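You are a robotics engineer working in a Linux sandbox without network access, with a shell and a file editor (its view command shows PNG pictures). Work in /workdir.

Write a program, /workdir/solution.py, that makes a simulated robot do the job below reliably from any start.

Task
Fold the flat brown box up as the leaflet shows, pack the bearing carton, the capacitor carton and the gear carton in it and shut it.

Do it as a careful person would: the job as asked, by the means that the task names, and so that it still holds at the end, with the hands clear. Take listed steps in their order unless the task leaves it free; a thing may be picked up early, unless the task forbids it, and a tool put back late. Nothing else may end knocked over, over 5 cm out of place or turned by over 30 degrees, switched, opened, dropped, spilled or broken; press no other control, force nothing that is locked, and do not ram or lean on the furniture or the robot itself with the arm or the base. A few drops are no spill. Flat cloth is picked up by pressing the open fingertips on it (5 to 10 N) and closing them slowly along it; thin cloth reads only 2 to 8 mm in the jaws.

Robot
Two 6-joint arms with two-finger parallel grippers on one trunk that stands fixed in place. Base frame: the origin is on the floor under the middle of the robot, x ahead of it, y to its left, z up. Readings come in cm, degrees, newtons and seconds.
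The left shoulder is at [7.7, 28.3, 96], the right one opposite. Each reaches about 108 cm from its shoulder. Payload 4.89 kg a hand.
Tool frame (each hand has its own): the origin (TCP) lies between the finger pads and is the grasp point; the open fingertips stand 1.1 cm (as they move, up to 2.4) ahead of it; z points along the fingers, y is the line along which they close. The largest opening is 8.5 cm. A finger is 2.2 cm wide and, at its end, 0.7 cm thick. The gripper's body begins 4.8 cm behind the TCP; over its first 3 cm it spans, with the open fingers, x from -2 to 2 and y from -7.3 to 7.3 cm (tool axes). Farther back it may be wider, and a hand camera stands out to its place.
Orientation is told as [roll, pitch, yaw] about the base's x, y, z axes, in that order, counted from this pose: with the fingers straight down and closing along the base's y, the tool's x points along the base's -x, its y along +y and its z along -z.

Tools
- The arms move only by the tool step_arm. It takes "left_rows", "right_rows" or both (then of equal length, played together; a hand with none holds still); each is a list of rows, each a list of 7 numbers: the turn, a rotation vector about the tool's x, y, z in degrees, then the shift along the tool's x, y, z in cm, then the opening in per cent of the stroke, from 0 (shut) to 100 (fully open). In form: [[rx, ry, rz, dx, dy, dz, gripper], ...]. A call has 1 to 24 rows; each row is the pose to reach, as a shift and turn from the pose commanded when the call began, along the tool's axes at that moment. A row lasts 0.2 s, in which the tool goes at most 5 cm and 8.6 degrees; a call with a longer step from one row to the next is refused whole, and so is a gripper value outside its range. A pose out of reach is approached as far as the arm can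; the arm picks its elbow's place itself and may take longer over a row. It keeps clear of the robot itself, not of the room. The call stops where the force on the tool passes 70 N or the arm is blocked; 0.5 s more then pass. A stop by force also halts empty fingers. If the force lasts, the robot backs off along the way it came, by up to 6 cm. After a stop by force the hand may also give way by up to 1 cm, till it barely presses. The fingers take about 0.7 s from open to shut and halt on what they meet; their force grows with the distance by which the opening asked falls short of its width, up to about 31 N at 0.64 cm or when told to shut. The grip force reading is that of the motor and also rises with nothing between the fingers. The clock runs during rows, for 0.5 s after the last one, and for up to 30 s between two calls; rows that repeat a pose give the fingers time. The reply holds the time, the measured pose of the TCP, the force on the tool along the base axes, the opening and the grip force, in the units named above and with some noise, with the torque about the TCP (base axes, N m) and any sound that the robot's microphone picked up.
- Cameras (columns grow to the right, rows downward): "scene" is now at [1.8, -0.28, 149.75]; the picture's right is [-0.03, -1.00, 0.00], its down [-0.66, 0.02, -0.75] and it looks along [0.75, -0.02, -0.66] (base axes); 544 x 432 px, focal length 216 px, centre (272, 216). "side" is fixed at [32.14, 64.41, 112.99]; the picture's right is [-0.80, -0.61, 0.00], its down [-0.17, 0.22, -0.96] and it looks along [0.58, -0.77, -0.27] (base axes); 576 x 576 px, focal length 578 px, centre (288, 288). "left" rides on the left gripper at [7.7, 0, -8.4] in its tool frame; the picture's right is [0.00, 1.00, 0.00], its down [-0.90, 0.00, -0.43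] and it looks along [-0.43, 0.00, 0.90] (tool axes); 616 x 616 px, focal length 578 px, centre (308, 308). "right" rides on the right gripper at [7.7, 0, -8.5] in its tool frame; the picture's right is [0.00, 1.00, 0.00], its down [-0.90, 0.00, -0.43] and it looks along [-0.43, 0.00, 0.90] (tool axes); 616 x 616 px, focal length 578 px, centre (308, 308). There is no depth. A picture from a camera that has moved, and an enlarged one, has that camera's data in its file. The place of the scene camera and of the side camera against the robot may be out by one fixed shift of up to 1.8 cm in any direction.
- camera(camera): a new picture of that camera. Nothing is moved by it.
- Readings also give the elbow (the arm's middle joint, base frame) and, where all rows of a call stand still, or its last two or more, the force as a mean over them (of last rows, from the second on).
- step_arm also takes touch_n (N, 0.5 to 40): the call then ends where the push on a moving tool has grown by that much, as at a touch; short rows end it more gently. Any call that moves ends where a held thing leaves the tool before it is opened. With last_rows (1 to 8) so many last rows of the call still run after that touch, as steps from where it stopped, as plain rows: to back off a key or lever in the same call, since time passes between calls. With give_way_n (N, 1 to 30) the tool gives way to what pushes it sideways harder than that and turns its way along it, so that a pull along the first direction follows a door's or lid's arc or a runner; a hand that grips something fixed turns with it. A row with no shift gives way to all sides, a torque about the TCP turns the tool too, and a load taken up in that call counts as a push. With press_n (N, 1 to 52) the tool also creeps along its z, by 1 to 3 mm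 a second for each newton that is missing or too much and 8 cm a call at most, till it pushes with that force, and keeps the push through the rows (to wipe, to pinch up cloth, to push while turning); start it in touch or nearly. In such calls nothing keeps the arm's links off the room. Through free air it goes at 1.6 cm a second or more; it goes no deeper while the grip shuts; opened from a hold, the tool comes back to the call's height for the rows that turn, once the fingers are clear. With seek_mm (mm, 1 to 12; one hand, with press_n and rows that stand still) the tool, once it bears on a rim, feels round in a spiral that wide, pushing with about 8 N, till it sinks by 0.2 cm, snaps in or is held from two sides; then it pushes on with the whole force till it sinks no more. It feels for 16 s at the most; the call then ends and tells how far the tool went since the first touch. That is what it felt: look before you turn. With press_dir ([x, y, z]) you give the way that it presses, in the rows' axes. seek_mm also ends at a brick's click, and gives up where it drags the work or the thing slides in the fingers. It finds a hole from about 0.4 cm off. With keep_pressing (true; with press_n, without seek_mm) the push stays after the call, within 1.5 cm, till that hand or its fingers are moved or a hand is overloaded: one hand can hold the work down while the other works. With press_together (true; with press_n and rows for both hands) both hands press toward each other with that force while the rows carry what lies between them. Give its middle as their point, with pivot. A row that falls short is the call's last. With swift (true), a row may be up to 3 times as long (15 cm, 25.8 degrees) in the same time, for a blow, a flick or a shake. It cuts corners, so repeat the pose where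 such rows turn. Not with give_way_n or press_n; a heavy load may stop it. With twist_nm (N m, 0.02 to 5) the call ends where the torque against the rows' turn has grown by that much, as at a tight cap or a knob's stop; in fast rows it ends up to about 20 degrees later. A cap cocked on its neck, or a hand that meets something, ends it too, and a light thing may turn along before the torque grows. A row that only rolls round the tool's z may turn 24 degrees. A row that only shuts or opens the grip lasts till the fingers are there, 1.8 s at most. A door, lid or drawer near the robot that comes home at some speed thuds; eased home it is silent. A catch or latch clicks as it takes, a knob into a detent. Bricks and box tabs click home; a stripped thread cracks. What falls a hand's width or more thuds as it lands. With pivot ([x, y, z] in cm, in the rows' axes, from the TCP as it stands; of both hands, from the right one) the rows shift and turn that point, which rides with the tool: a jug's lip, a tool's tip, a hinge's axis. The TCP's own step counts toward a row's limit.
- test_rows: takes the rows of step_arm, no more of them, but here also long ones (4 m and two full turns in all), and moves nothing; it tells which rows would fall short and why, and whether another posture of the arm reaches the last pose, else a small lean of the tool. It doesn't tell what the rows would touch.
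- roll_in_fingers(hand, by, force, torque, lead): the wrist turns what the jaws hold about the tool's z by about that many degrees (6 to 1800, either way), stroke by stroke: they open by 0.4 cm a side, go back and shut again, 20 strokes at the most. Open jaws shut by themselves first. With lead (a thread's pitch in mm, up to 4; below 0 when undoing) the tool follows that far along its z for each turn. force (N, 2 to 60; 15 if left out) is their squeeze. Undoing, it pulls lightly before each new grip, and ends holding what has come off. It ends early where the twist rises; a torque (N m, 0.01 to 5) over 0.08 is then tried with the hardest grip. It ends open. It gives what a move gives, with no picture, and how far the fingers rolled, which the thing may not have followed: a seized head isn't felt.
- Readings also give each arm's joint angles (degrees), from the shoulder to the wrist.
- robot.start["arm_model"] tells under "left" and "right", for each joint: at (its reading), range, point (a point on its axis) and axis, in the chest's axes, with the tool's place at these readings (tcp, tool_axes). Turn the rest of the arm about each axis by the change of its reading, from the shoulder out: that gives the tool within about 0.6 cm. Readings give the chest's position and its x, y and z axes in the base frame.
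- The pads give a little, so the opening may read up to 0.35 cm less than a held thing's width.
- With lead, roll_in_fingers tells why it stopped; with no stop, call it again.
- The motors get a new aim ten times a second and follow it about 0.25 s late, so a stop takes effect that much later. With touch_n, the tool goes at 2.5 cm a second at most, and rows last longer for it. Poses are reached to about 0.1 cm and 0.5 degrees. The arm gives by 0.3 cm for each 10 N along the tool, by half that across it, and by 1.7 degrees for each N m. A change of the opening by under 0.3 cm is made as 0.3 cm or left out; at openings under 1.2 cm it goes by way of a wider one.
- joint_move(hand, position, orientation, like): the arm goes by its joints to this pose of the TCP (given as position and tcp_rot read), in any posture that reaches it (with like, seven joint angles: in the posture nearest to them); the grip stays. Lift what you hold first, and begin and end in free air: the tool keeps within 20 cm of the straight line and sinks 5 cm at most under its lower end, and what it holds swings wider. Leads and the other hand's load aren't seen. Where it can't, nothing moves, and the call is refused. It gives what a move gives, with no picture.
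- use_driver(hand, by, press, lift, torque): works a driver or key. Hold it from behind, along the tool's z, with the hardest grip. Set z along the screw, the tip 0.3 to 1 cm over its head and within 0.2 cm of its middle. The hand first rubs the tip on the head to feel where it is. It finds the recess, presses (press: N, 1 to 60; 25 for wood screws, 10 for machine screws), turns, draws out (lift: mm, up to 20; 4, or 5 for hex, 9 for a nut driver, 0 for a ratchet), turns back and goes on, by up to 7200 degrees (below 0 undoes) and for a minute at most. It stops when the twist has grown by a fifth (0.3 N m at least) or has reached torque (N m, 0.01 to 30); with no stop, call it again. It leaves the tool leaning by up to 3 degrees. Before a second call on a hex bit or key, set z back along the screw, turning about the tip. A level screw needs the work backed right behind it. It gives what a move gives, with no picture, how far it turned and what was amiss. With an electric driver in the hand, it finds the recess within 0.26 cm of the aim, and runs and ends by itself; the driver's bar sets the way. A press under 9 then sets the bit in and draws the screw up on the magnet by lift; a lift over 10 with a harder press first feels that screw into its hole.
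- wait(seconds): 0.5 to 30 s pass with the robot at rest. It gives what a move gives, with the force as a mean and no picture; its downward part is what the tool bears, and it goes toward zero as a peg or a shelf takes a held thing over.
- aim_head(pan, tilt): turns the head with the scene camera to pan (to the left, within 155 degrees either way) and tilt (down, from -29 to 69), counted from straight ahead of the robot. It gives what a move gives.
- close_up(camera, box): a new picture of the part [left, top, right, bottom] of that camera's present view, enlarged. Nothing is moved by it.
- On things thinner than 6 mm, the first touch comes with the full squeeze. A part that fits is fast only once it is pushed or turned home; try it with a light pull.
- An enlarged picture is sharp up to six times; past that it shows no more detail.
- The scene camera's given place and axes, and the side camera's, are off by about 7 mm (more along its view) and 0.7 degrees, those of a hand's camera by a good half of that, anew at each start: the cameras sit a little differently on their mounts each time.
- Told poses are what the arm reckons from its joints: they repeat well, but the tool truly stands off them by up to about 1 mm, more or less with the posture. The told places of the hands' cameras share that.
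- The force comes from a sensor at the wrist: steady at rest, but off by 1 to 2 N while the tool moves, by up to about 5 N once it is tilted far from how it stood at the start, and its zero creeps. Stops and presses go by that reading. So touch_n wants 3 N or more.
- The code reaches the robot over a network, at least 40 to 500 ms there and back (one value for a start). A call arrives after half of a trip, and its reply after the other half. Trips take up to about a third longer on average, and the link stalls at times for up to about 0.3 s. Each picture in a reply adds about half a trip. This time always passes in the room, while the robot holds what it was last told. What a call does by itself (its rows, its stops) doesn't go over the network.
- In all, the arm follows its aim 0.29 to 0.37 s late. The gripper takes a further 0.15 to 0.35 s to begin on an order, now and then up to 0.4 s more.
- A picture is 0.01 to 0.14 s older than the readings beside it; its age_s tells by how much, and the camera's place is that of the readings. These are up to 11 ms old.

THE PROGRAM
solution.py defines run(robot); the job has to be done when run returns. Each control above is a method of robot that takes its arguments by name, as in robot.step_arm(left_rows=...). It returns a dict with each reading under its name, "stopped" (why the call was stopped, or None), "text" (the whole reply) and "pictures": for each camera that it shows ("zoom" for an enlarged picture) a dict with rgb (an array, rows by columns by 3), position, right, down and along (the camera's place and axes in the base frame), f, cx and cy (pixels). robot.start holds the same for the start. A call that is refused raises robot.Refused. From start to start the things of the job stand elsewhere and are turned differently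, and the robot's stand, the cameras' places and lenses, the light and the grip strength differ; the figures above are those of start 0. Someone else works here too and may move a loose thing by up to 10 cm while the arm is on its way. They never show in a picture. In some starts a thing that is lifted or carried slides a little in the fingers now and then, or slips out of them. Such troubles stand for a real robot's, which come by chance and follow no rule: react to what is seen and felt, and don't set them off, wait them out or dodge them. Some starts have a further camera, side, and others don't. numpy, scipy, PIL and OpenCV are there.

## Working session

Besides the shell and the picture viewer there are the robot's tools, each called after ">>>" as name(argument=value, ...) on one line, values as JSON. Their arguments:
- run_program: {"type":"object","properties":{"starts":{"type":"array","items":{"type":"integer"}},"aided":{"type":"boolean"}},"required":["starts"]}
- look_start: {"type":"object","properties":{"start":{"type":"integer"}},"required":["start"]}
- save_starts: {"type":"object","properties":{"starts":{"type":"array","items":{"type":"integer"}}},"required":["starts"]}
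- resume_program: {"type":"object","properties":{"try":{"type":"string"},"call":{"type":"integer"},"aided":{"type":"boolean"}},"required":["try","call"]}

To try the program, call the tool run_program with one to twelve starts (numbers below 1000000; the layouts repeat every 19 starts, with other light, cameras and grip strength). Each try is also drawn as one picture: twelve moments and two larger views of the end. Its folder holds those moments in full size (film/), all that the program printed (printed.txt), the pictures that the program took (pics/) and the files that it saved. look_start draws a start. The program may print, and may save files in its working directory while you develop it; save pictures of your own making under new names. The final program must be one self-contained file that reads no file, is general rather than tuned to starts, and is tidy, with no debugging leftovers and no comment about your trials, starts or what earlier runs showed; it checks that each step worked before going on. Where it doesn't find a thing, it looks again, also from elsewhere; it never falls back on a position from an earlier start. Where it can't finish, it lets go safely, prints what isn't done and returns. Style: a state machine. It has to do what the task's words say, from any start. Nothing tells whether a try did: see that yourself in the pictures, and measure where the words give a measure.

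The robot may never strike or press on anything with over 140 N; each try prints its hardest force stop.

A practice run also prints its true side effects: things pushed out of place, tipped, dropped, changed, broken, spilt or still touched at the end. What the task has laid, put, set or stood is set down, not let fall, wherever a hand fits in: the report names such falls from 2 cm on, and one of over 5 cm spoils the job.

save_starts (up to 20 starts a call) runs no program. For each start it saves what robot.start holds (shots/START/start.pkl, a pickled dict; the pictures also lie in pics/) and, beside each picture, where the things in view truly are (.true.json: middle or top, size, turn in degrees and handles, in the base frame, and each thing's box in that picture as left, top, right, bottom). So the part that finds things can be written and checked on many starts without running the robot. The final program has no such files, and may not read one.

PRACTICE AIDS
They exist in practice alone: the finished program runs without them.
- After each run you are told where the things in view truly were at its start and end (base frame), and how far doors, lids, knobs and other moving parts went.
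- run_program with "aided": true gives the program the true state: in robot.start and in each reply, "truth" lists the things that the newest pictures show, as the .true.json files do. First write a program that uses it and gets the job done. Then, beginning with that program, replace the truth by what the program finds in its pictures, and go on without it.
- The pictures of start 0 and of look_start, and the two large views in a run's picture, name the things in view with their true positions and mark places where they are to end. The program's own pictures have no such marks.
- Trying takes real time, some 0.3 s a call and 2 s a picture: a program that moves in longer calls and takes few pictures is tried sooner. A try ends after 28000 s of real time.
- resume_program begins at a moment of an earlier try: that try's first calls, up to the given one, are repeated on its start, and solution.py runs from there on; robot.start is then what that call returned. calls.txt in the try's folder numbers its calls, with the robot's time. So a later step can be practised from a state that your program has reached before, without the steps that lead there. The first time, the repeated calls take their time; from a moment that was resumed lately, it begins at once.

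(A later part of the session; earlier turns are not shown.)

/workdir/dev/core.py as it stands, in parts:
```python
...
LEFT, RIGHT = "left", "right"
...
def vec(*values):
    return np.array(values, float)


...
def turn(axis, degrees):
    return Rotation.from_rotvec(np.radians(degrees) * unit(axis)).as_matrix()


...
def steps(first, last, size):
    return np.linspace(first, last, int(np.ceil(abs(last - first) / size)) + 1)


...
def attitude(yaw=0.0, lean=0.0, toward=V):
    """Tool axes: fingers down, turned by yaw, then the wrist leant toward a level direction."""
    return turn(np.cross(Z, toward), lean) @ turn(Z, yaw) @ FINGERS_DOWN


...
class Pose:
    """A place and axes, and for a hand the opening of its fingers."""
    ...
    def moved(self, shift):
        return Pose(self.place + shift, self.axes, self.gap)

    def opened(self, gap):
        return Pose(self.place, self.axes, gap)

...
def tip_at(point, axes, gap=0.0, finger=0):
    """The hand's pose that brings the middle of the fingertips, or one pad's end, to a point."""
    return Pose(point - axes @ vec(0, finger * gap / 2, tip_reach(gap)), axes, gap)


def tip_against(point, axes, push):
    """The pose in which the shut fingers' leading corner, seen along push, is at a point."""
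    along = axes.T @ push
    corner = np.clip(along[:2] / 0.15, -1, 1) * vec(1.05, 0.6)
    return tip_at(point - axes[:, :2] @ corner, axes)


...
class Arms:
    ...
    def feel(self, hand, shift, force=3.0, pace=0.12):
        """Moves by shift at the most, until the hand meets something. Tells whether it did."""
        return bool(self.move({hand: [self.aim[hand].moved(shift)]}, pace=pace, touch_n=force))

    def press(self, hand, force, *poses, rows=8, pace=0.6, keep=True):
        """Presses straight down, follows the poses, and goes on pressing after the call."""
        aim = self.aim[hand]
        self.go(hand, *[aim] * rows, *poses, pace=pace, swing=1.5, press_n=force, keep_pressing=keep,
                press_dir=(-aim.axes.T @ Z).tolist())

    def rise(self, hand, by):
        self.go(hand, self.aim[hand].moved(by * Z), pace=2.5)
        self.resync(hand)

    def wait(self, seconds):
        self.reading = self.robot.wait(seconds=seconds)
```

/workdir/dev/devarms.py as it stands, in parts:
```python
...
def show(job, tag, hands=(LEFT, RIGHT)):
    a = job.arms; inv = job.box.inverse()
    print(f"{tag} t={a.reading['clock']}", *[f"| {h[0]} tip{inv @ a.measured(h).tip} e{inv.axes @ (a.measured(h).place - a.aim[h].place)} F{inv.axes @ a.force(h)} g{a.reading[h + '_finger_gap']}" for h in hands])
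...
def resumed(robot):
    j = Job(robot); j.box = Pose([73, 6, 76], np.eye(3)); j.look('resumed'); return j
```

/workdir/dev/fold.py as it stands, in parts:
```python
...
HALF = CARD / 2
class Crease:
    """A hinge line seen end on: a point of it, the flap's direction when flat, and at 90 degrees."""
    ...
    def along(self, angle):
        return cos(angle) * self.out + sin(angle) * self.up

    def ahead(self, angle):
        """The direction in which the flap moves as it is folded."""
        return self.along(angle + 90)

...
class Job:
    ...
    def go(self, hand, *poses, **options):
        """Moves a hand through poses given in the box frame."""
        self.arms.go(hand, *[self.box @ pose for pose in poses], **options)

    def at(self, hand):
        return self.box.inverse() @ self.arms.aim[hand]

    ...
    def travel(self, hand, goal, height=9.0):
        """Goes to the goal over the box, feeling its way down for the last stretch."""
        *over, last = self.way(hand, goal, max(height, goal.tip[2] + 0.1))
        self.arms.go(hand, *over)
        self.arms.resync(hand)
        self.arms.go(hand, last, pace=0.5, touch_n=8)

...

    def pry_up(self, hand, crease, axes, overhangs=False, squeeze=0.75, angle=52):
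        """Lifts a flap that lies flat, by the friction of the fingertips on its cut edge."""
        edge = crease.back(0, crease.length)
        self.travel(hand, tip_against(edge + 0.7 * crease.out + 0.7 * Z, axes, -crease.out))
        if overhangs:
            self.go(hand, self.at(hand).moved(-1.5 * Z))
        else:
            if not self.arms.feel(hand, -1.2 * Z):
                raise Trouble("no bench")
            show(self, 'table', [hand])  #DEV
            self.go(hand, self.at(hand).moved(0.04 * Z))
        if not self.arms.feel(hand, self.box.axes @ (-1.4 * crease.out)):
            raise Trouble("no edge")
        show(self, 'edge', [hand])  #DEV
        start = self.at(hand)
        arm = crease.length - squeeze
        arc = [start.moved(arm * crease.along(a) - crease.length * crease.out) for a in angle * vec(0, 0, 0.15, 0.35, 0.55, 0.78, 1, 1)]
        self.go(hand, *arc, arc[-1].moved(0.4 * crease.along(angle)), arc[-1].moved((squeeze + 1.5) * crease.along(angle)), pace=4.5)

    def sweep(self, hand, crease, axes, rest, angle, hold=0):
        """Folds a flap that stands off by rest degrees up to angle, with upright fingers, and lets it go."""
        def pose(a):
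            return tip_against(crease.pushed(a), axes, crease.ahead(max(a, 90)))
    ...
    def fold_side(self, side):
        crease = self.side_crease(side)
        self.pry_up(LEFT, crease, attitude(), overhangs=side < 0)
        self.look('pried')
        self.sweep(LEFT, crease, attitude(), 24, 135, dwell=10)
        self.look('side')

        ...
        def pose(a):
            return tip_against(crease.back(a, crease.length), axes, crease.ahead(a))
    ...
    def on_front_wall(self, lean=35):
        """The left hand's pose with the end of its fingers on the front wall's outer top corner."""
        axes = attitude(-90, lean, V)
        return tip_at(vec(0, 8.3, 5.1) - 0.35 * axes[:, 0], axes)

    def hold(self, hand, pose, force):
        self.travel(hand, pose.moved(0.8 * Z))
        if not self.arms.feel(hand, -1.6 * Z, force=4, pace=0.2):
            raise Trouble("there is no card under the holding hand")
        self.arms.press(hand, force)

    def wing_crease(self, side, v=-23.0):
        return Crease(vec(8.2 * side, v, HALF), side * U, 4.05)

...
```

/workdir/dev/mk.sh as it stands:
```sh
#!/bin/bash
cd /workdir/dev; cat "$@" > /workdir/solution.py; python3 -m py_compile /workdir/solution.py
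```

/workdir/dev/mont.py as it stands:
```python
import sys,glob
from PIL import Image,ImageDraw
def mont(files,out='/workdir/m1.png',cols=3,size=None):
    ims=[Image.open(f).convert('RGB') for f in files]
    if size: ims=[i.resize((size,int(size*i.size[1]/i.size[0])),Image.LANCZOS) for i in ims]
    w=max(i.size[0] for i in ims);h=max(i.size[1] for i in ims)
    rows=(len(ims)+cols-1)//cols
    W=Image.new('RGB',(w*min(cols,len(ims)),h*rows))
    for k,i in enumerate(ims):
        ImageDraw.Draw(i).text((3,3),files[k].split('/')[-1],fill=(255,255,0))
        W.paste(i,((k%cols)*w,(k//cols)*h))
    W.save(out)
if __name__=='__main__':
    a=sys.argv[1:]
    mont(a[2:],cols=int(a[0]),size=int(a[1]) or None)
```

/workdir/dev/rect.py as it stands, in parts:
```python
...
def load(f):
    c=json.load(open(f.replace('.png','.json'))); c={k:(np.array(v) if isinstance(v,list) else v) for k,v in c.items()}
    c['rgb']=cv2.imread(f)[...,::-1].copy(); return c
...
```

```bash
cd /workdir && cat runs/027_start0/printed.txt | cut -c1-260 | head -40; ls runs/027_start0/pics | head -50
```

```text
     > resumed box[ 0.9 -0.3  0.4] yaw 1.0 tilt 2 nS=89 fS=89 nFE=90 fFE=90 nBE=-13 fBE=-10 FW=90 WT=81 IW=100 BW=-2 LID=-1 unseen:FLAP,nW,fW
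['stopped', 'clock', 'left_position', 'left_tcp_rot', 'left_wrist_force', 'left_moment', 'left_finger_gap', 'left_grip_force', 'left_joint angles', 'left_elbow', 'right_position', 'right_tcp_rot', 'right_wrist_force', 'right_still pressing with', 'right_moment
open t=264.6 | l tip[-4.83  7.93  2.86] e[0.01 0.02 0.  ] F[-0.11 -0.34  0.29] g3.03 | r tip[5.43 8.05 1.33] e[-0.26  0.42 -3.82] F[ 0.13 -1.29 -0.13] g0.0
     >  box[1.01 1.09 0.2 ] yaw 7.0 tilt 0 nS=89 fS=89 nFE=90 fFE=90 nBE=-13 fBE=-10 FW=89 WT=84 IW=95 unseen:FLAP,nW,fW
     >  box[1.11 1.09 0.2 ] yaw 7.0 tilt 0 nS=89 fS=89 nFE=90 fFE=90 nBE=-13 fBE=-10 FW=89 WT=84 IW=95 unseen:FLAP,nW,fW
     >  box[1.11 1.09 0.2 ] yaw 7.0 tilt 0 nFE=90 fFE=90 nBE=-13 fBE=-10 FW=89 WT=84 IW=95 unseen:nS,fS,FLAP
held t=280.3 | l tip[-0.03  8.01  5.06] e[-0.03  0.02 -0.09] F[-4.71  1.62 18.55] g0.0 | r tip[  0.25 -13.22  12.06] e[-0.08  0.01  0.06] F[-0.13 -0.36 -0.63] g0.0
     >  box[0.  0.  0.2] yaw 7.0 tilt 0 nS=89 fS=89 nFE=90 fFE=90 nBE=-13 fBE=-10 FW=90 WT=84 IW=95 unseen:FLAP,nW,fW
ear t=292.4 | r tip[ 6.35 -4.32  1.51] e[-0.05 -0.02  0.03] F[-1.3  -0.12  0.23] g0.0
     > max box[-0.01 -0.1   0.2 ] yaw 7.0 tilt 0 nS=89 fS=89 nFE=91 fFE=91 nBE=-12 fBE=166 FW=90 WT=84 IW=95 unseen:LID,FLAP,nW
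     > ear box[-0.01 -0.1   0.2 ] yaw 7.0 tilt 0 nS=89 fS=89 nFE=91 fFE=91 fBE=93 FW=90 WT=84 IW=95 unseen:nBE,FLAP,nW
ear t=309.0 | r tip[-6.34 -4.33  1.47] e[ 0.04 -0.02 -0.01] F[ 0.3  -1.   -0.65] g0.0
     > max box[-0.01 -0.1   0.2 ] yaw 7.0 tilt 0 nS=89 fS=89 nFE=91 fFE=91 nBE=165 fBE=93 FW=90 WT=84 IW=95 unseen:LID,FLAP,fW
     > ear box[-0.01 -0.1   0.2 ] yaw 7.0 tilt 0 nS=89 fS=89 nFE=91 fFE=91 nBE=92 fBE=93 FW=90 WT=84 IW=95 unseen:LID,FLAP,fW
held t=325.1 | l tip[ -0.01 -15.49   0.66] e[-0.02  0.04 -0.07] F[-6.87  2.87 23.01] g0.0 | r tip[ -0.05 -31.95  12.09] e[-0.05  0.05  0.09] F[-0.08 -0.03 -0.32] g0.0
     >  box[-0.03 -0.2   0.2 ] yaw 7.0 tilt 0 nS=89 fS=89 nBE=92 fBE=93 WT=84 IW=95 unseen:nFE,fFE,FW
table t=332.8 | r tip[  0.06 -33.61   0.06] e[0.05 0.   0.  ] F[ 0.41 -0.76  1.1 ] g0.0
edge t=336.4 | r tip[  0.05 -32.81   0.08] e[ 0.05  0.   -0.02] F[ 1.06 -1.95 -0.3 ] g0.0
     > pried box[0.  0.  0.2] yaw 8.0 tilt 0 nS=89 fS=89 nBE=92 fBE=93 WT=84 IW=95 FLAP=21 unseen:nFE,fFE,FW
swept t=345.7 | r tip[  0.02 -28.17   2.61] e[ 0.02 -0.06 -0.08] F[-0.32 -3.89 -0.1 ] g0.0
     > max box[0.01 0.1  0.2 ] yaw 8.0 tilt 0 nS=89 fS=89 nBE=92 fBE=93 WT=84 IW=95 FLAP=111 unseen:nFE,fFE,FW
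     > flap box[0.01 0.1  0.2 ] yaw 8.0 tilt 0 nS=89 fS=89 nBE=92 fBE=93 WT=84 IW=95 FLAP=57 unseen:nFE,fFE,FW
edge t=357.2 | r tip[-13.92 -19.35   0.04] e[0. 0. 0.] F[-0.59  0.08  3.  ] g0.0
     > pried box[ 0.1  -0.01  0.2 ] yaw 8.0 tilt 0 nS=89 fS=89 nBE=92 fBE=93 WT=84 IW=96 FLAP=57 nW=1 unseen:nFE,fFE,FW
swept t=371.7 | r tip[ -6.75 -23.05   0.94] e[-0.02 -0.05 -0.04] F[-0.16 -0.12  0.22] g0.0
     > max box[-0.19  0.13  0.2 ] yaw 10.0 tilt 0 nS=89 fS=89 nBE=92 fBE=93 WT=84 IW=96 FLAP=57 nW=3 unseen:nFE,fFE,FW
     > wing box[-0.19  0.13  0.2 ] yaw 10.0 tilt 0 nS=89 fS=89 nBE=92 fBE=93 WT=84 IW=96 FLAP=57 nW=3 unseen:nFE,fFE,FW
   NOTE 377.6 ['right hand out of reach, approached as far as the arm can: row 9 (row 9: joint 3 at its end (1 is at the shoulder); short by 0.8 cm and 0.0 degrees)']
table t=384.2 | r tip[ 14.03 -19.36   0.05] e[0.02 0.04 0.  ] F[ 0.58 -0.72  2.  ] g0.0
edge t=387.8 | r tip[ 13.2  -19.39   0.08] e[-0.    0.01 -0.01] F[-0.3  -0.55  0.  ] g0.0
     > pried box[-0.23 -0.16  0.2 ] yaw 10.0 tilt 0 nS=89 fS=89 nBE=92 fBE=93 WT=84 IW=96 FLAP=56 nW=3 fW=21 unseen:nFE,fFE,FW
swept t=402.2 | r tip[  6.73 -23.05   1.23] e[-0.01 -0.05  0.25] F[-0.63 -0.94  4.81] g0.0
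     > max box[0.  0.  0.2] yaw 9.0 tilt 0 nS=89 fS=89 nBE=92 fBE=93 WT=84 IW=96 FLAP=56 nW=3 fW=160 unseen:nFE,fFE,FW
     > wing box[0.  0.  0.2] yaw 9.0 tilt 0 nS=89 fS=89 nBE=92 fBE=93 WT=84 IW=96 FLAP=56 nW=3 fW=92 unseen:nFE,fFE,FW
140_zoom.json
140_zoom.png
141_scene.json
141_scene.png
142_zoom.json
142_zoom.png
145_side.json
145_side.png
146_zoom.json
146_zoom.png
149_zoom.json
149_zoom.png
151_zoom.json
151_zoom.png
157_zoom.json
157_zoom.png
163_zoom.json
163_zoom.png
165_zoom.json
165_zoom.png
171_zoom.json
171_zoom.png
173_zoom.json
173_zoom.png
180_zoom.json
180_zoom.png
187_zoom.json
187_zoom.png
192_zoom.json
192_zoom.png
194_zoom.json
194_zoom.png
201_zoom.json
201_zoom.png
206_zoom.json
206_zoom.png
208_zoom.json
208_zoom.png
216_zoom.json
216_zoom.png
222_zoom.json
222_zoom.png
224_zoom.json
224_zoom.png
```

View /workdir/runs/027_start0/film.png

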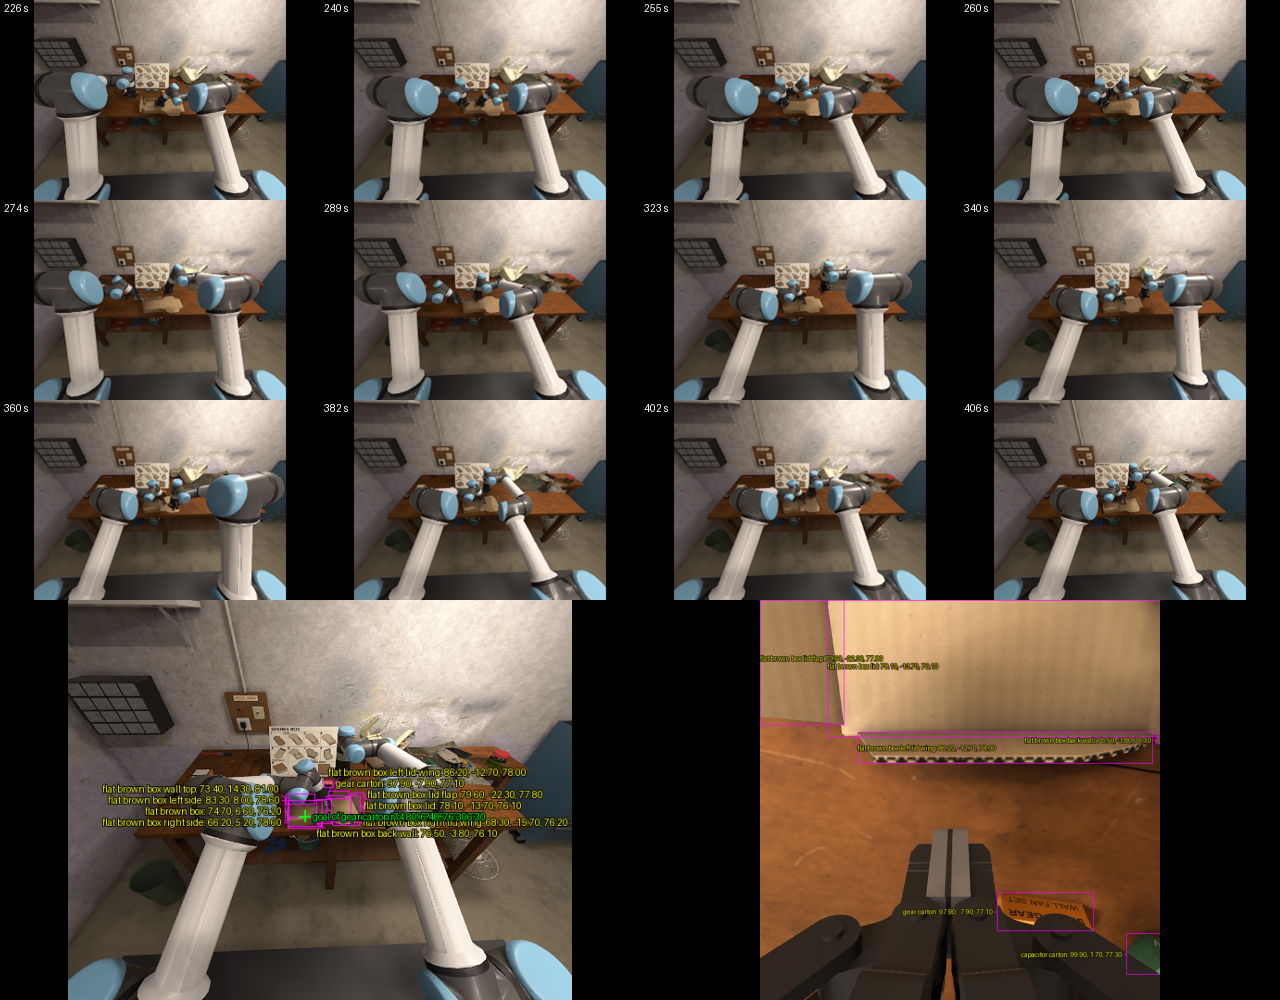

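```bash
cd /workdir/dev && tail -3 ../runs/027_start0/calls.txt | cut -c1-200
python3 - <<'EOF'
import re
s=open('/workdir/dev/fold.py').read()
old=s[s.index("        if overhangs:"):s.index("        if not self.arms.feel(hand, self.box.axes @ (-1.4 * crease.out)):")]
new='''        if self.arms.feel(hand, -1.0 * Z):
            show(self, 'table', [hand])  #DEV
            self.go(hand, self.at(hand).moved(0.04 * Z))
        else:
            self.go(hand, self.at(hand).moved(0.15 * Z))
'''
s=s.replace(old,new).replace("axes, overhangs=False, squeeze","axes, squeeze").replace(", overhangs=side < 0","")
s+='''
    def raise_back_wall(self):
        """Takes the near wing in the jaws and swings lid and back wall up by it."""
        hinge = vec(0, -8.15, HALF)
        grip = tip_at(vec(-8.15, -22.0, 1.9), attitude(-90, 55, -V))

        def swung(angle, gap=0.0):
            return (Pose(hinge, turn(-U, angle)) @ grip.moved(-hinge)).opened(gap)

        self.travel(RIGHT, swung(0, 3.5), height=8)
        self.go(RIGHT, swung(0))
        show(self, 'grip'); self.peek()  #DEV
        self.go(RIGHT, *[swung(a) for a in steps(0, 88, 4)])
        show(self, 'up'); self.peek()  #DEV
        self.arms.wait(3)
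        self.go(RIGHT, *[swung(a) for a in steps(88, 54, 5)])
        self.go(RIGHT, swung(54, 3.5))
        self.go(RIGHT, swung(54, 3.5) @ Pose(-8 * Z, np.eye(3), 3.5))

    @staticmethod
    def behind_lid(wall, lid, reach, lean):
        """The right hand's pose with its fingertips on the lid's outer face, so far from the lid's crease."""
        back = Crease(vec(0, -8.15, HALF), -V, 4.82)
        crease = Crease(back.point + back.length * back.along(wall), -V, 15.29)
        return tip_against(crease.back(wall + lid, reach), attitude(90, lean, -V), crease.ahead(wall + lid))

    def lower_lid(self):
        def through(*states):
            return [self.behind_lid(*state) for a, b in zip(states, states[1:]) for state in np.linspace(a, b, 8)[1:]]

        start = self.behind_lid(36, 0, 12.5, 55)
        self.travel(RIGHT, start.moved(-9 * V), height=22)
        self.go(RIGHT, start, *through((36, 0, 12.5, 55), (65, 0, 11, 55), (90, 0, 8.5, 50)), pace=1.5)
        show(self, 'upright'); self.peek()  #DEV
        self.go(RIGHT, *through((90, 0, 8.5, 50), (90, 40, 9, 40)), pace=1.0)
        show(self, 'e50'); self.peek()  #DEV
        self.go(RIGHT, *through((90, 40, 9, 40), (90, 64, 9.5, 32)), pace=0.7)
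        show(self, 'e26'); self.peek()  #DEV
        leant = self.on_front_wall()
        slip = self.at(LEFT).place - leant.place
        self.arms.press(LEFT, 15, *[self.box @ self.on_front_wall(lean).moved(slip) for lean in steps(35, 0, 3)], rows=0)
        show(self, 'pivot'); self.peek()  #DEV
        self.go(RIGHT, *through((90, 64, 9.5, 32), (90, 78, 9.7, 30)), pace=0.4)
        show(self, 'e12'); self.peek()  #DEV
        here = self.at(LEFT)
        self.go(LEFT, here.moved(0.8 * Z), here.moved(1.2 * Z + 3 * V), here.moved(6 * Z + 14 * V), pace=1.5)
        show(self, 'left'); self.peek()  #DEV
        self.go(RIGHT, *through((90, 78, 9.7, 30), (90, 87, 10, 20)), pace=0.4)
        show(self, 'e3'); self.peek()  #DEV
        self.arms.press(RIGHT, 15)
        show(self, 'home'); self.peek()  #DEV
        self.arms.wait(5)
        self.go(RIGHT, self.at(RIGHT).moved(3 * Z), pace=0.3)
        show(self, 'off'); self.peek()  #DEV
'''
open('/workdir/dev/fold.py','w').write(s)
s=open('/workdir/dev/core.py').read()
s=s.replace("""        self.go(hand, *[aim] * rows, *poses, pace=pace, swing=1.5, press_n=force, keep_pressing=keep,""","""        self.go(hand, *[aim] * rows, *poses, pace=pace, swing=3.0, press_n=force, keep_pressing=keep,""")
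open('/workdir/dev/core.py','w').write(s)
EOF
cat > d1.py <<'EOF'
def run(robot):
    j = resumed(robot); a = j.arms
    j.pry_up(RIGHT, j.wing_crease(-1, -19.4), attitude(), angle=55); j.look('pried')
    j.sweep(RIGHT, j.wing_crease(-1), attitude(), 14, 165, hold=3); j.look('wing')
    j.go(RIGHT, tip_at(vec(-8, -30, 12), attitude()))
    j.hold(LEFT, j.on_front_wall(), 22); show(j, 'held'); j.look()
    j.raise_back_wall(); j.look('raised'); j.peek()
    j.go(RIGHT, tip_at(vec(0, -30, 24), attitude(0, 10, -V)))
    j.lower_lid()
    a.rise(RIGHT, 10); a.wait(10); j.look('end'); j.peek()
EOF
./mk.sh core.py fold.py devarms.py d1.py; python3 -c "
import pickle
s=pickle.load(open('/workdir/shots/0/start.pkl','rb'))
m=s['arm_model']['right']
print(m if not isinstance(m,dict) else {k:v for k,v in m.items()})"
```

```text
185 402.4 s close_up
186 405.4 s step_arm
187 405.5 s close_up
{'at': [14.19, 6.62, 0.0, 99.62, 106.25, 89.99, 14.17], 'range': [[-170.0, 170.0], [-95.0, 112.0], [0.0, 0.0], [2.0, 164.0], [-66.0, 273.0], [-170.0, 170.0], [-175.0, 175.0]], 'point': [[6.0, -42.0, 0.0], [2.62, -28.62, 0.0], [2.62, -28.62, 0.0], [10.58, -40.12, 42.22], [47.07, -30.89, 31.26], [43.95, -18.58, 31.26], [53.65, -16.13, 21.26]], 'axis': [[0.0, 0.0, 1.0], [-0.2452, 0.9695, 0.0], [0.0, 0.0, 0.0], [-0.2452, 0.9695, 0.0], [0.2452, -0.9695, 0.0], [-0.9695, -0.2452, -0.0003], [0.0002, 0.0003, -1.0]], 'slides': [False, False, False, False, False, False, False], 'tcp': [53.65, -16.12, 7.05], 'tool_axes': [[-1.0, -0.0004, -0.0002], [-0.0004, 1.0, 0.0003], [0.0002, 0.0003, -1.0]]}
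```

>>> resume_program(try="027_start0", call=186, aided=true)

```text
start 0: the program ran to its end; ended at 531 s after 62 calls; force stops 0; side effects: none; picture: runs/028_start0/film.png
truly, at the start (base frame, cm): flat brown box middle [81.0, 0.3, 76.1], turned 161.0 degrees; bearing carton middle [100.8, 11.0, 77.2], turned -95.0 degrees; flat brown box inside top [81.0, 0.1, 76.3], turned 161.0 degrees; capacitor carton middle [99.9, 1.7, 77.3], turned -103.0 degrees; gear carton middle [97.9, -7.9, 77.1], turned -91.0 degrees; flat brown box right lid wing middle [64.7, -16.3, 76.1], turned to 0.0 degrees (shut 90.0, open 0.0); flat brown box right back ear middle [67.2, -6.1, 76.1], turned to 0.0 degrees (shut 90.0, open 0.0); flat brown box lid middle [74.3, -19.2, 76.1], turned to 0.0 degrees (shut 90.0, open 0.0); flat brown box lid flap middle [71.2, -28.3, 76.1], turned to 0.0 degrees (shut 90.0, open 0.0); flat brown box right front ear middle [74.0, 14.0, 76.1], turned to -0.0 degrees (shut 90.0, open 0.0); flat brown box back wall middle [77.6, -9.7, 76.1], turned to -0.0 degrees (shut 90.0, open 0.0); flat brown box right side middle [70.5, 3.9, 76.1], turned to 0.0 degrees (shut 90.0, open 0.0); test block lid middle [97.3, 35.0, 79.0], turned to -0.0 degrees (shut 0.0, open 100.0); flat brown box inner wall middle [86.2, 15.4, 76.1], turned to 0.0 degrees (shut 90.0, open 0.0); flat brown box wall top middle [85.3, 12.9, 76.1], turned to -0.0 degrees (shut 90.0, open 0.0); quick-connect test block middle [98.0, 35.0, 78.1], turned -90.0 degrees
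truly, at the end (base frame, cm): flat brown box middle [74.2, 9.1, 76.1], turned -169.0 degrees; bearing carton middle [100.8, 11.0, 77.2], turned -95.0 degrees; flat brown box inside top [74.3, 8.9, 76.3], turned -169.0 degrees; capacitor carton middle [99.9, 1.7, 77.3], turned -103.0 degrees; gear carton middle [97.9, -7.9, 77.1], turned -91.0 degrees; flat brown box wall top middle [72.7, 16.8, 81.0], turned to 86.3 degrees (shut 90.0, open 0.0); flat brown box front wall middle [72.6, 17.1, 78.6], turned to 89.4 degrees (shut 90.0, open 0.0); flat brown box lid middle [74.4, 8.4, 80.6], turned to 94.9 degrees (shut 90.0, open 0.0); flat brown box inner wall middle [72.8, 16.4, 78.6], turned to 92.9 degrees (shut 90.0, open 0.0); flat brown box lid flap middle [72.9, 15.9, 78.3], turned to 84.8 degrees (shut 90.0, open 0.0); flat brown box right front ear middle [67.1, 15.6, 78.6], turned to 89.6 degrees (shut 90.0, open 0.0); flat brown box back wall middle [75.8, 1.0, 78.6], turned to 87.5 degrees (shut 90.0, open 0.0); flat brown box left lid wing middle [82.3, 10.2, 78.8], turned to 91.3 degrees (shut 90.0, open 0.0); flat brown box right lid wing middle [66.3, 7.0, 78.8], turned to 89.9 degrees (shut 90.0, open 0.0); flat brown box right side middle [65.7, 7.4, 78.6], turned to 89.7 degrees (shut 90.0, open 0.0); flat brown box left side middle [82.7, 10.7, 78.6], turned to 89.7 degrees (shut 90.0, open 0.0)
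truly, parts that move: flat brown box right lid wing turns from 90 (shut) to 0 (open) degrees: 0 at the start, 0 to 162 on the way, 89.9 at the end; flat brown box right back ear turns from 90 (shut) to 0 (open) degrees: 0 at the start, -12.6 to 164.9 on the way, 89.6 at the end; flat brown box lid turns from 90 (shut) to 0 (open) degrees: 0 at the start, -0.9 to 94.9 on the way, 94.9 at the end; flat brown box lid flap turns from 90 (shut) to 0 (open) degrees: 0 at the start, 0 to 111.1 on the way, 84.8 at the end; flat brown box right front ear turns from 90 (shut) to 0 (open) degrees: -0 at the start, -0 to 90.9 on the way, 89.6 at the end; flat brown box back wall turns from 90 (shut) to 0 (open) degrees: -0 at the start, -1.9 to 90.6 on the way, 87.5 at the end; flat brown box right side turns from 90 (shut) to 0 (open) degrees: 0 at the start, 0 to 89.7 on the way, 89.7 at the end; test block lid turns from 0 (shut) to 100 (open) degrees: -0 at the start, -0 to -0 on the way, -0 at the end
0 | r tip[-0.01 -3.17 11.48] e[-0.02  0.11  0.19] F[-0.24 -3.51 -0.3 ] g0.0
     >  box[0.  0.  0.2] yaw 10.0 tilt 0 nFE=91 fFE=91 nBE=92 FW=90 WT=83 IW=96 BW=91 LID=39 FLAP=56 nW=90 fW=92 unseen:nS,fS,fBE
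e26 t=494.1 | l tip[0.34 8.15 4.9 ] e[ 0.21  0.09 -0.37] F[-1.84  3.28 22.6 ] g0.0 | r tip[-0.01  1.03  9.81] e[-0.02  0.08  0.15] F[-0.39 -2.67  0.4 ] g0.0
     >  box[0.  0.  0.1] yaw 10.0 tilt 0 nS=89 nFE=91 fFE=91 FW=90 WT=83 IW=96 BW=91 LID=63 FLAP=56 nW=90 fW=92 unseen:fS,nBE,fBE
pivot t=497.6 | l tip[0.36 8.16 5.04] e[ 0.23  0.15 -0.01] F[-2.67  8.72 27.  ] g0.0 | r tip[0.01 0.97 9.98] e[0.   0.02 0.32] F[-0.73 -3.42  3.5 ] g0.0
     >  box[0.  0.  0.1] yaw 10.0 tilt 0 fS=89 nFE=91 fFE=91 FW=91 WT=86 IW=93 BW=91 LID=62 FLAP=94 nW=90 fW=92 unseen:nS,nBE,fBE
e12 t=500.0 | l tip[0.37 8.14 5.04] e[ 0.24  0.13 -0.01] F[-2.6  8.  24.4] g0.0 | r tip[-0.02  2.31  7.92] e[-0.02  0.08  0.25] F[-0.54 -2.95  2.4 ] g0.0
     >  box[0.  0.  0.1] yaw 10.0 tilt 0 nS=89 fS=89 nFE=91 fFE=91 FW=91 WT=86 IW=93 LID=76 FLAP=100 nW=90 fW=92 unseen:nBE,fBE,BW
left t=503.6 | l tip[ 0.17 22.    9.8 ] e[ 0.05 -0.02 -1.25] F[-0.05 -0.3  -0.4 ] g0.0 | r tip[0.05 2.3  7.72] e[0.04 0.08 0.06] F[-0.61 -1.11 -0.6 ] g0.0
     >  box[-0.06  2.45  0.1 ] yaw 11.0 tilt 0 nS=89 fS=89 nBE=90 fBE=89 WT=86 IW=93 BW=86 LID=81 FLAP=92 nW=90 fW=92 unseen:nFE,fFE,FW
e3 t=505.9 | l tip[ 0.17 21.99  9.78] e[ 0.05 -0.03 -1.27] F[ 0.14 -0.33 -0.6 ] g0.0 | r tip[0.09 2.9  6.13] e[0.09 0.08 0.13] F[-0.85 -0.76  1.2 ] g0.0
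     >  box[-0.02  2.65  0.1 ] yaw 11.0 tilt 0 nS=89 fS=89 fBE=89 FW=89 WT=86 IW=93 BW=87 LID=88 FLAP=90 nW=90 fW=92 unseen:nFE,fFE,nBE
home t=508.5 | l tip[ 0.14 21.98  9.82] e[ 0.02 -0.03 -1.23] F[-0.04 -0.49 -0.41] g0.0 | r tip[0.11 2.93 5.14] e[ 0.1   0.11 -0.86] F[-1.94 -0.78  9.11] g0.0
     >  box[-0.02  2.65  0.1 ] yaw 11.0 tilt 0 nS=90 fS=90 fBE=90 FW=89 WT=86 IW=93 BW=88 LID=95 FLAP=85 nW=90 fW=91 unseen:nFE,fFE,nBE
off t=518.0 | l tip[ 0.17 21.98  9.78] e[ 0.06 -0.04 -1.27] F[-0.21 -0.57 -0.3 ] g0.0 | r tip[-0.03  2.92  7.34] e[-0.03  0.1  -1.66] F[-0.41 -1.14 -0.7 ] g0.0
     >  box[-0.02  2.65  0.1 ] yaw 11.0 tilt 0 nS=90 fS=90 nBE=90 FW=89 WT=86 IW=93 BW=88 LID=95 FLAP=85 nW=90 fW=91 unseen:nFE,fFE,fBE
     > end box[-0.02  2.65  0.1 ] yaw 11.0 tilt 0 nS=90 nFE=90 fFE=90 FW=89 WT=86 IW=93 BW=88 LID=95 FLAP=85 nW=90 fW=91 unseen:fS,nBE,fBE
     >  box[0.  0.  0.1] yaw 11.0 tilt 0 nS=90 nFE=90 fFE=90 FW=89 WT=86 IW=93 BW=88 LID=95 FLAP=85 nW=90 fW=91 unseen:fS,nBE,fBE
```

```bash
cd /workdir && cat runs/028_start0/printed.txt | cut -c1-250 | head -28; ls runs/028_start0/pics/*.png | tr '\n' ' ' | sed 's#runs/028_start0/pics/##g'
```

```text
     > resumed box[1.7 0.6 0.2] yaw 9.0 tilt 0 nS=89 fS=89 nBE=92 fBE=93 WT=84 IW=96 FLAP=56 nW=3 fW=92 unseen:nFE,fFE,FW
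table t=414.9 | r tip[-14.   -19.32   0.04] e[0.   0.08 0.  ] F[ 0.56 -0.29  1.8 ] g0.0
edge t=418.4 | r tip[-13.2  -19.31   0.04] e[-0.    0.09 -0.04] F[-2.63 -0.59  0.4 ] g0.0
     > pried box[ 0.1  -0.02  0.2 ] yaw 10.0 tilt 0 nS=89 fS=89 nBE=92 fBE=93 WT=84 IW=96 FLAP=56 nW=21 fW=92 unseen:nFE,fFE,FW
swept t=432.8 | r tip[ -6.76 -22.94   1.13] e[-0.03  0.05  0.15] F[-2.42 -0.01  3.34] g0.0
     > max box[0.  0.  0.2] yaw 10.0 tilt 0 nS=89 fS=89 nBE=92 fBE=93 WT=84 IW=96 FLAP=56 nW=162 fW=92 unseen:nFE,fFE,FW
     > wing box[0.  0.  0.2] yaw 10.0 tilt 0 nS=89 fS=89 nBE=92 fBE=93 WT=84 IW=96 FLAP=56 nW=94 fW=92 unseen:nFE,fFE,FW
held t=447.1 | l tip[0.12 8.02 5.13] e[ 0.1   0.04 -0.14] F[-2.38  1.49 18.32] g0.0 | r tip[ -8.04 -29.92  12.01] e[-0.04  0.07  0.01] F[ 0.   -0.65 -0.34] g0.0
     >  box[-0.2   0.04  0.1 ] yaw 10.0 tilt 0 nS=89 fS=89 nFE=90 fFE=90 fBE=93 FW=90 WT=84 IW=96 FLAP=56 nW=94 unseen:nBE,BW,fW
grip t=455.7 | l tip[0.33 7.99 5.09] e[ 0.12  0.04 -0.18] F[-2.21  1.71 20.95] g0.0 | r tip[ -8.17 -21.94   1.97] e[-0.03  0.06  0.06] F[-0.64 -1.88  0.35] g0.3
     >  box[0.  0.  0.1] yaw 10.0 tilt 0 nS=89 fS=89 nFE=90 fFE=90 FW=90 WT=83 IW=96 FLAP=56 nW=90 unseen:nBE,fBE,fW
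up t=461.3 | l tip[0.37 8.01 5.03] e[ 0.17  0.06 -0.24] F[-1.62  1.72 22.4 ] g0.0 | r tip[-8.2  -6.92 14.2 ] e[-0.06 -0.03  0.14] F[-0.56 -2.54  1.  ] g0.3
     >  box[ 0.1  -0.02  0.2 ] yaw 10.0 tilt 1 nS=89 fS=89 nFE=91 fFE=91 nBE=92 FW=90 WT=83 IW=96 LID=3 FLAP=56 nW=90 unseen:fBE,BW,fW
     > raised box[ 0.08 -0.12  0.1 ] yaw 10.0 tilt 0 nS=89 fS=89 nFE=91 fFE=91 fBE=93 FW=90 WT=83 IW=96 FLAP=56 nW=90 unseen:nBE,BW,fW
     >  box[0.  0.  0.1] yaw 10.0 tilt 0 nS=89 fS=89 nFE=91 fFE=91 fBE=93 FW=90 WT=83 IW=96 FLAP=56 nW=90 unseen:nBE,BW,fW
upright t=489.4 | l tip[0.34 8.16 4.91] e[ 0.2   0.09 -0.36] F[-1.22  3.88 20.6 ] g0.0 | r tip[-0.04 -8.91 12.75] e[-0.04  0.06  0.08] F[-0.63 -2.32 -0.3 ] g0.0
     >  box[0.  0.  0.1] yaw 10.0 tilt 0 fS=89 nFE=91 fFE=91 FW=90 WT=83 IW=96 BW=87 LID=6 FLAP=56 nW=90 fW=92 unseen:nS,nBE,fBE
e50 t=491.7 | l tip[0.34 8.16 4.9 ] e[ 0.21  0.1  -0.37] F[-1.8   3.48 22.6 ] g0.0 | r tip[-0.01 -3.17 11.48] e[-0.02  0.11  0.19] F[-0.24 -3.51 -0.3 ] g0.0
     >  box[0.  0.  0.2] yaw 10.0 tilt 0 nFE=91 fFE=91 nBE=92 FW=90 WT=83 IW=96 BW=91 LID=39 FLAP=56 nW=90 fW=92 unseen:nS,fS,fBE
e26 t=494.1 | l tip[0.34 8.15 4.9 ] e[ 0.21  0.09 -0.37] F[-1.84  3.28 22.6 ] g0.0 | r tip[-0.01  1.03  9.81] e[-0.02  0.08  0.15] F[-0.39 -2.67  0.4 ] g0.0
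     >  box[0.  0.  0.1] yaw 10.0 tilt 0 nS=89 nFE=91 fFE=91 FW=90 WT=83 IW=96 BW=91 LID=63 FLAP=56 nW=90 fW=92 unseen:fS,nBE,fBE
pivot t=497.6 | l tip[0.36 8.16 5.04] e[ 0.23  0.15 -0.01] F[-2.67  8.72 27.  ] g0.0 | r tip[0.01 0.97 9.98] e[0.   0.02 0.32] F[-0.73 -3.42  3.5 ] g0.0
     >  box[0.  0.  0.1] yaw 10.0 tilt 0 fS=89 nFE=91 fFE=91 FW=91 WT=86 IW=93 BW=91 LID=62 FLAP=94 nW=90 fW=92 unseen:nS,nBE,fBE
e12 t=500.0 | l tip[0.37 8.14 5.04] e[ 0.24  0.13 -0.01] F[-2.6  8.  24.4] g0.0 | r tip[-0.02  2.31  7.92] e[-0.02  0.08  0.25] F[-0.54 -2.95  2.4 ] g0.0
     >  box[0.  0.  0.1] yaw 10.0 tilt 0 nS=89 fS=89 nFE=91 fFE=91 FW=91 WT=86 IW=93 LID=76 FLAP=100 nW=90 fW=92 unseen:nBE,fBE,BW
left t=503.6 | l tip[ 0.17 22.    9.8 ] e[ 0.05 -0.02 -1.25] F[-0.05 -0.3  -0.4 ] g0.0 | r tip[0.05 2.3  7.72] e[0.04 0.08 0.06] F[-0.61 -1.11 -0.6 ] g0.0
     >  box[-0.06  2.45  0.1 ] yaw 11.0 tilt 0 nS=89 fS=89 nBE=90 fBE=89 WT=86 IW=93 BW=86 LID=81 FLAP=92 nW=90 fW=92 unseen:nFE,fFE,FW
e3 t=505.9 | l tip[ 0.17 21.99  9.78] e[ 0.05 -0.03 -1.27] F[ 0.14 -0.33 -0.6 ] g0.0 | r tip[0.09 2.9  6.13] e[0.09 0.08 0.13] F[-0.85 -0.76  1.2 ] g0.0
226_scene.png 227_zoom.png 234_zoom.png 240_side.png 241_zoom.png 243_zoom.png 249_zoom.png 254_zoom.png 256_zoom.png 261_zoom.png 262_zoom.png 269_zoom.png 271_zoom.png 273_zoom.png 275_zoom.png 277_zoom.png 279_zoom.png 281_zoom.png 284_zoom.png 287_zoom.png 290_zoom.png 291_zoom.png 
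```

View /workdir/runs/028_start0/film.png

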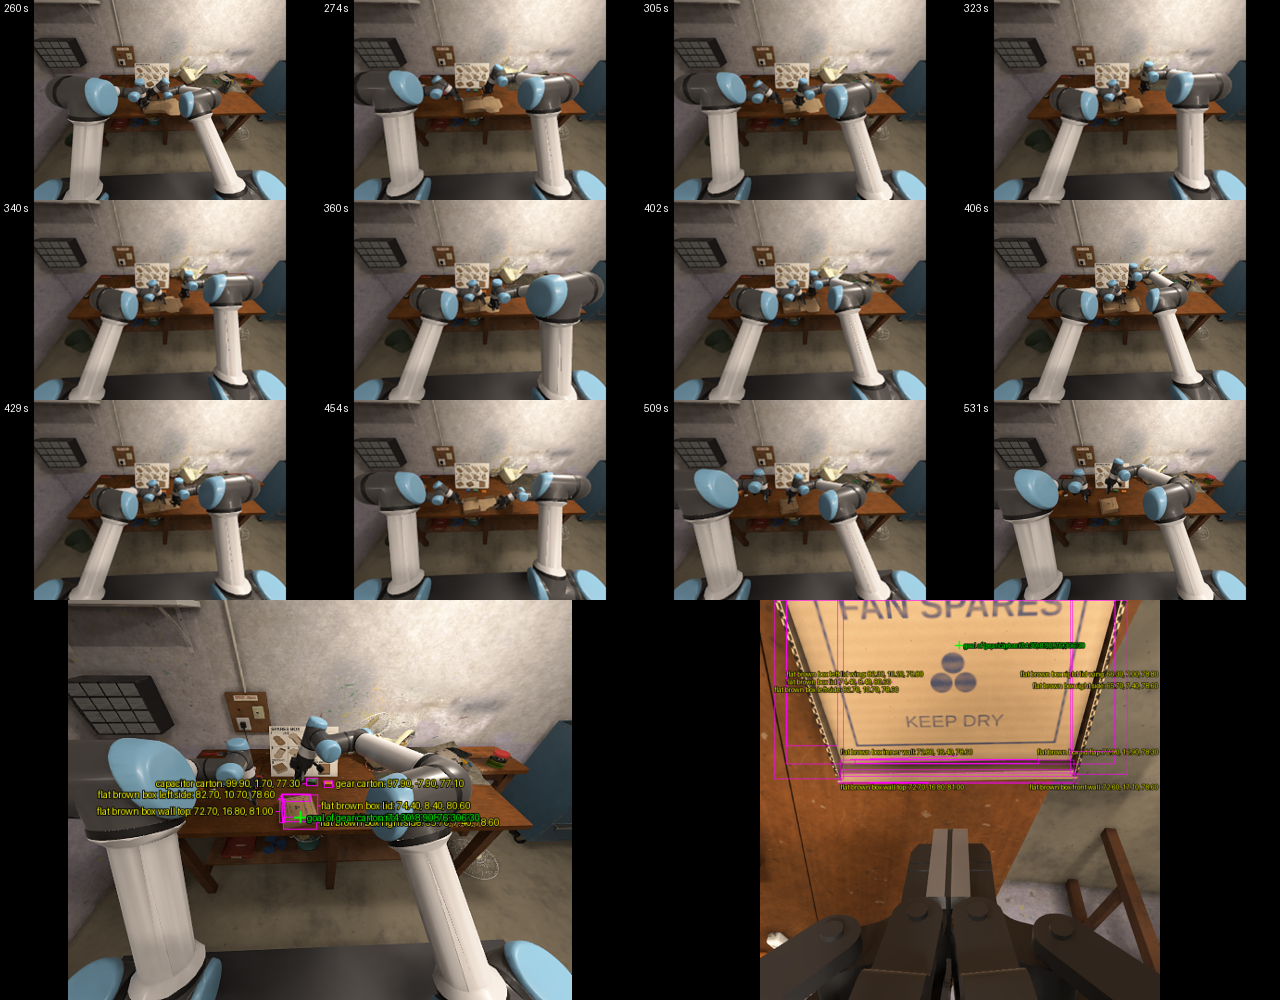

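```bash
cd /workdir/dev
cat > reach.py <<'EOF'
import pickle, json, glob, numpy as np
exec(open('core.py').read())
def slack(hand, pose, S):
    m=S['arm_model'][hand]; P=np.array(m['point']); ch=np.array(S['chest position']); A=np.array(S['chest axes'])
    p=A@(pose.place-ch); z=A@pose.axes[:,2]
    w=p-z*np.linalg.norm(P[6]-m['tcp'])
    return p,z
for s in range(19):
    S=pickle.load(open(f'../shots/{s}/start.pkl','rb'))
    T={}
    for f in glob.glob(f'../shots/{s}/pics/*.true.json'):
        j=json.load(open(f))
        for t in (j if isinstance(j,list) else j.get('things',j.get('truth'))): T[t['name']]=t
    o=f"{s:2d} ch{np.round(S['chest position'],1)} side={'side' in S['pictures']} box{T['flat brown box']['centre'][:2]} {T['flat brown box']['yaw']}"
    for n in ('bearing carton','capacitor carton','gear carton'):
        c=np.array(T[n]['centre']); dl=np.hypot(c[0]-6,c[1]-42); dr=np.hypot(c[0]-6,c[1]+42)
        o+=f" | {c[0]:.0f},{c[1]:.0f} y{T[n]['yaw']+90:.0f} d{min(dl,dr):.0f}"
    print(o)
print(S['arm_model']['left']['point'], S['arm_model']['left']['axis'], S['arm_model']['left']['range'])
EOF
python3 reach.py
```

```text
 0 ch[-0. -0. 96.] side=True box[81.0, 0.3] 161.0 | 101,11 y-5 d100 | 100,2 y-13 d102 | 98,-8 y-1 d98
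 1 ch[-0. -0. 96.] side=True box[73.5, -5.6] -174.0 | 96,13 y15 d94 | 96,-0 y-17 d99 | 93,-9 y19 d93
 2 ch[-0. -0. 96.] side=True box[78.9, -1.1] 169.0 | 101,18 y8 d98 | 98,6 y4 d99 | 98,-4 y-31 d100
 3 ch[ 0.  0. 96.] side=True box[72.8, -3.0] -174.0 | 96,5 y-16 d97 | 95,-3 y-2 d97 | 93,-12 y7 d92
 4 ch[ 0. -0. 96.] side=True box[65.6, 4.3] -179.0 | 86,20 y9 d83 | 83,11 y14 d83 | 85,2 y-1 d89
 5 ch[ 0.  0. 96.] side=True box[55.2, -10.2] 167.0 | 81,4 y17 d84 | 80,-7 y-16 d82 | 80,-15 y0 d79
 6 ch[ 0.  0. 96.] side=True box[68.6, 6.2] -162.0 | 90,12 y-4 d89 | 90,5 y-4 d92 | 90,-9 y21 d91
 7 ch[-0.  0. 96.] side=True box[69.6, 4.2] 159.0 | 90,13 y-3 d89 | 90,4 y19 d93 | 87,-7 y0 d89
 8 ch[-0.  0. 96.] side=True box[71.2, 4.1] 171.0 | 90,8 y1 d91 | 90,-1 y-13 d94 | 88,-10 y-31 d88
 9 ch[-0. -0. 96.] side=True box[60.6, 11.5] -169.0 | 85,22 y8 d81 | 85,12 y-15 d85 | 82,1 y-32 d86
10 ch[ 0.  0. 96.] side=True box[74.0, -9.6] 178.0 | 94,6 y2 d96 | 95,-5 y7 d96 | 95,-18 y6 d92
11 ch[-0. -0. 96.] side=True box[67.5, 1.1] -176.0 | 86,11 y-25 d86 | 86,2 y5 d89 | 86,-7 y1 d87
12 ch[-0.  0. 96.] side=True box[65.1, 1.9] 179.0 | 90,14 y18 d88 | 89,4 y4 d91 | 88,-5 y-8 d90
13 ch[-0. -0. 96.] side=True box[79.7, -8.3] -171.0 | 99,8 y-20 d100 | 98,-5 y8 d100 | 100,-17 y-11 d98
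14 ch[ 0. -0. 96.] side=True box[70.5, 6.3] -174.0 | 95,12 y14 d94 | 95,4 y3 d97 | 92,-9 y-17 d92
15 ch[-0. -0. 96.] side=True box[76.6, 14.7] 175.0 | 97,16 y14 d95 | 98,5 y-10 d99 | 97,-8 y-13 d97
16 ch[ 0. -0. 96.] side=True box[71.5, 12.0] -164.0 | 94,17 y-1 d92 | 93,10 y-5 d93 | 95,-7 y6 d96
17 ch[-0.  0. 96.] side=True box[78.0, 9.4] -178.0 | 100,15 y14 d98 | 98,7 y-19 d98 | 101,-4 y19 d102
18 ch[-0.  0. 96.] side=True box[68.5, -8.1] -174.0 | 85,6 y-8 d87 | 86,-7 y2 d87 | 85,-15 y0 d84
[[6.0, 42.0, 0.0], [5.71, 28.2, 0.0], [5.71, 28.2, 0.0], [19.0, 41.02, 40.46], [57.4, 40.2, 32.62], [57.13, 27.51, 32.62], [67.14, 27.3, 22.62]] [[0.0, 0.0, -1.0], [0.0213, 0.9998, 0.0], [0.0, 0.0, 0.0], [0.0213, 0.9998, 0.0], [-0.0213, -0.9998, 0.0], [0.9998, -0.0213, 0.0006], [-0.0006, -0.0006, 1.0]] [[-170.0, 170.0], [-95.0, 112.0], [0.0, 0.0], [2.0, 164.0], [-66.0, 273.0], [-170.0, 170.0], [-175.0, 175.0]]
```

```bash
cd /workdir && python3 dev/mont.py 3 480 runs/028_start0/pics/{254,256,271,273,275,277}_zoom.png
```

```text
(no output)
```

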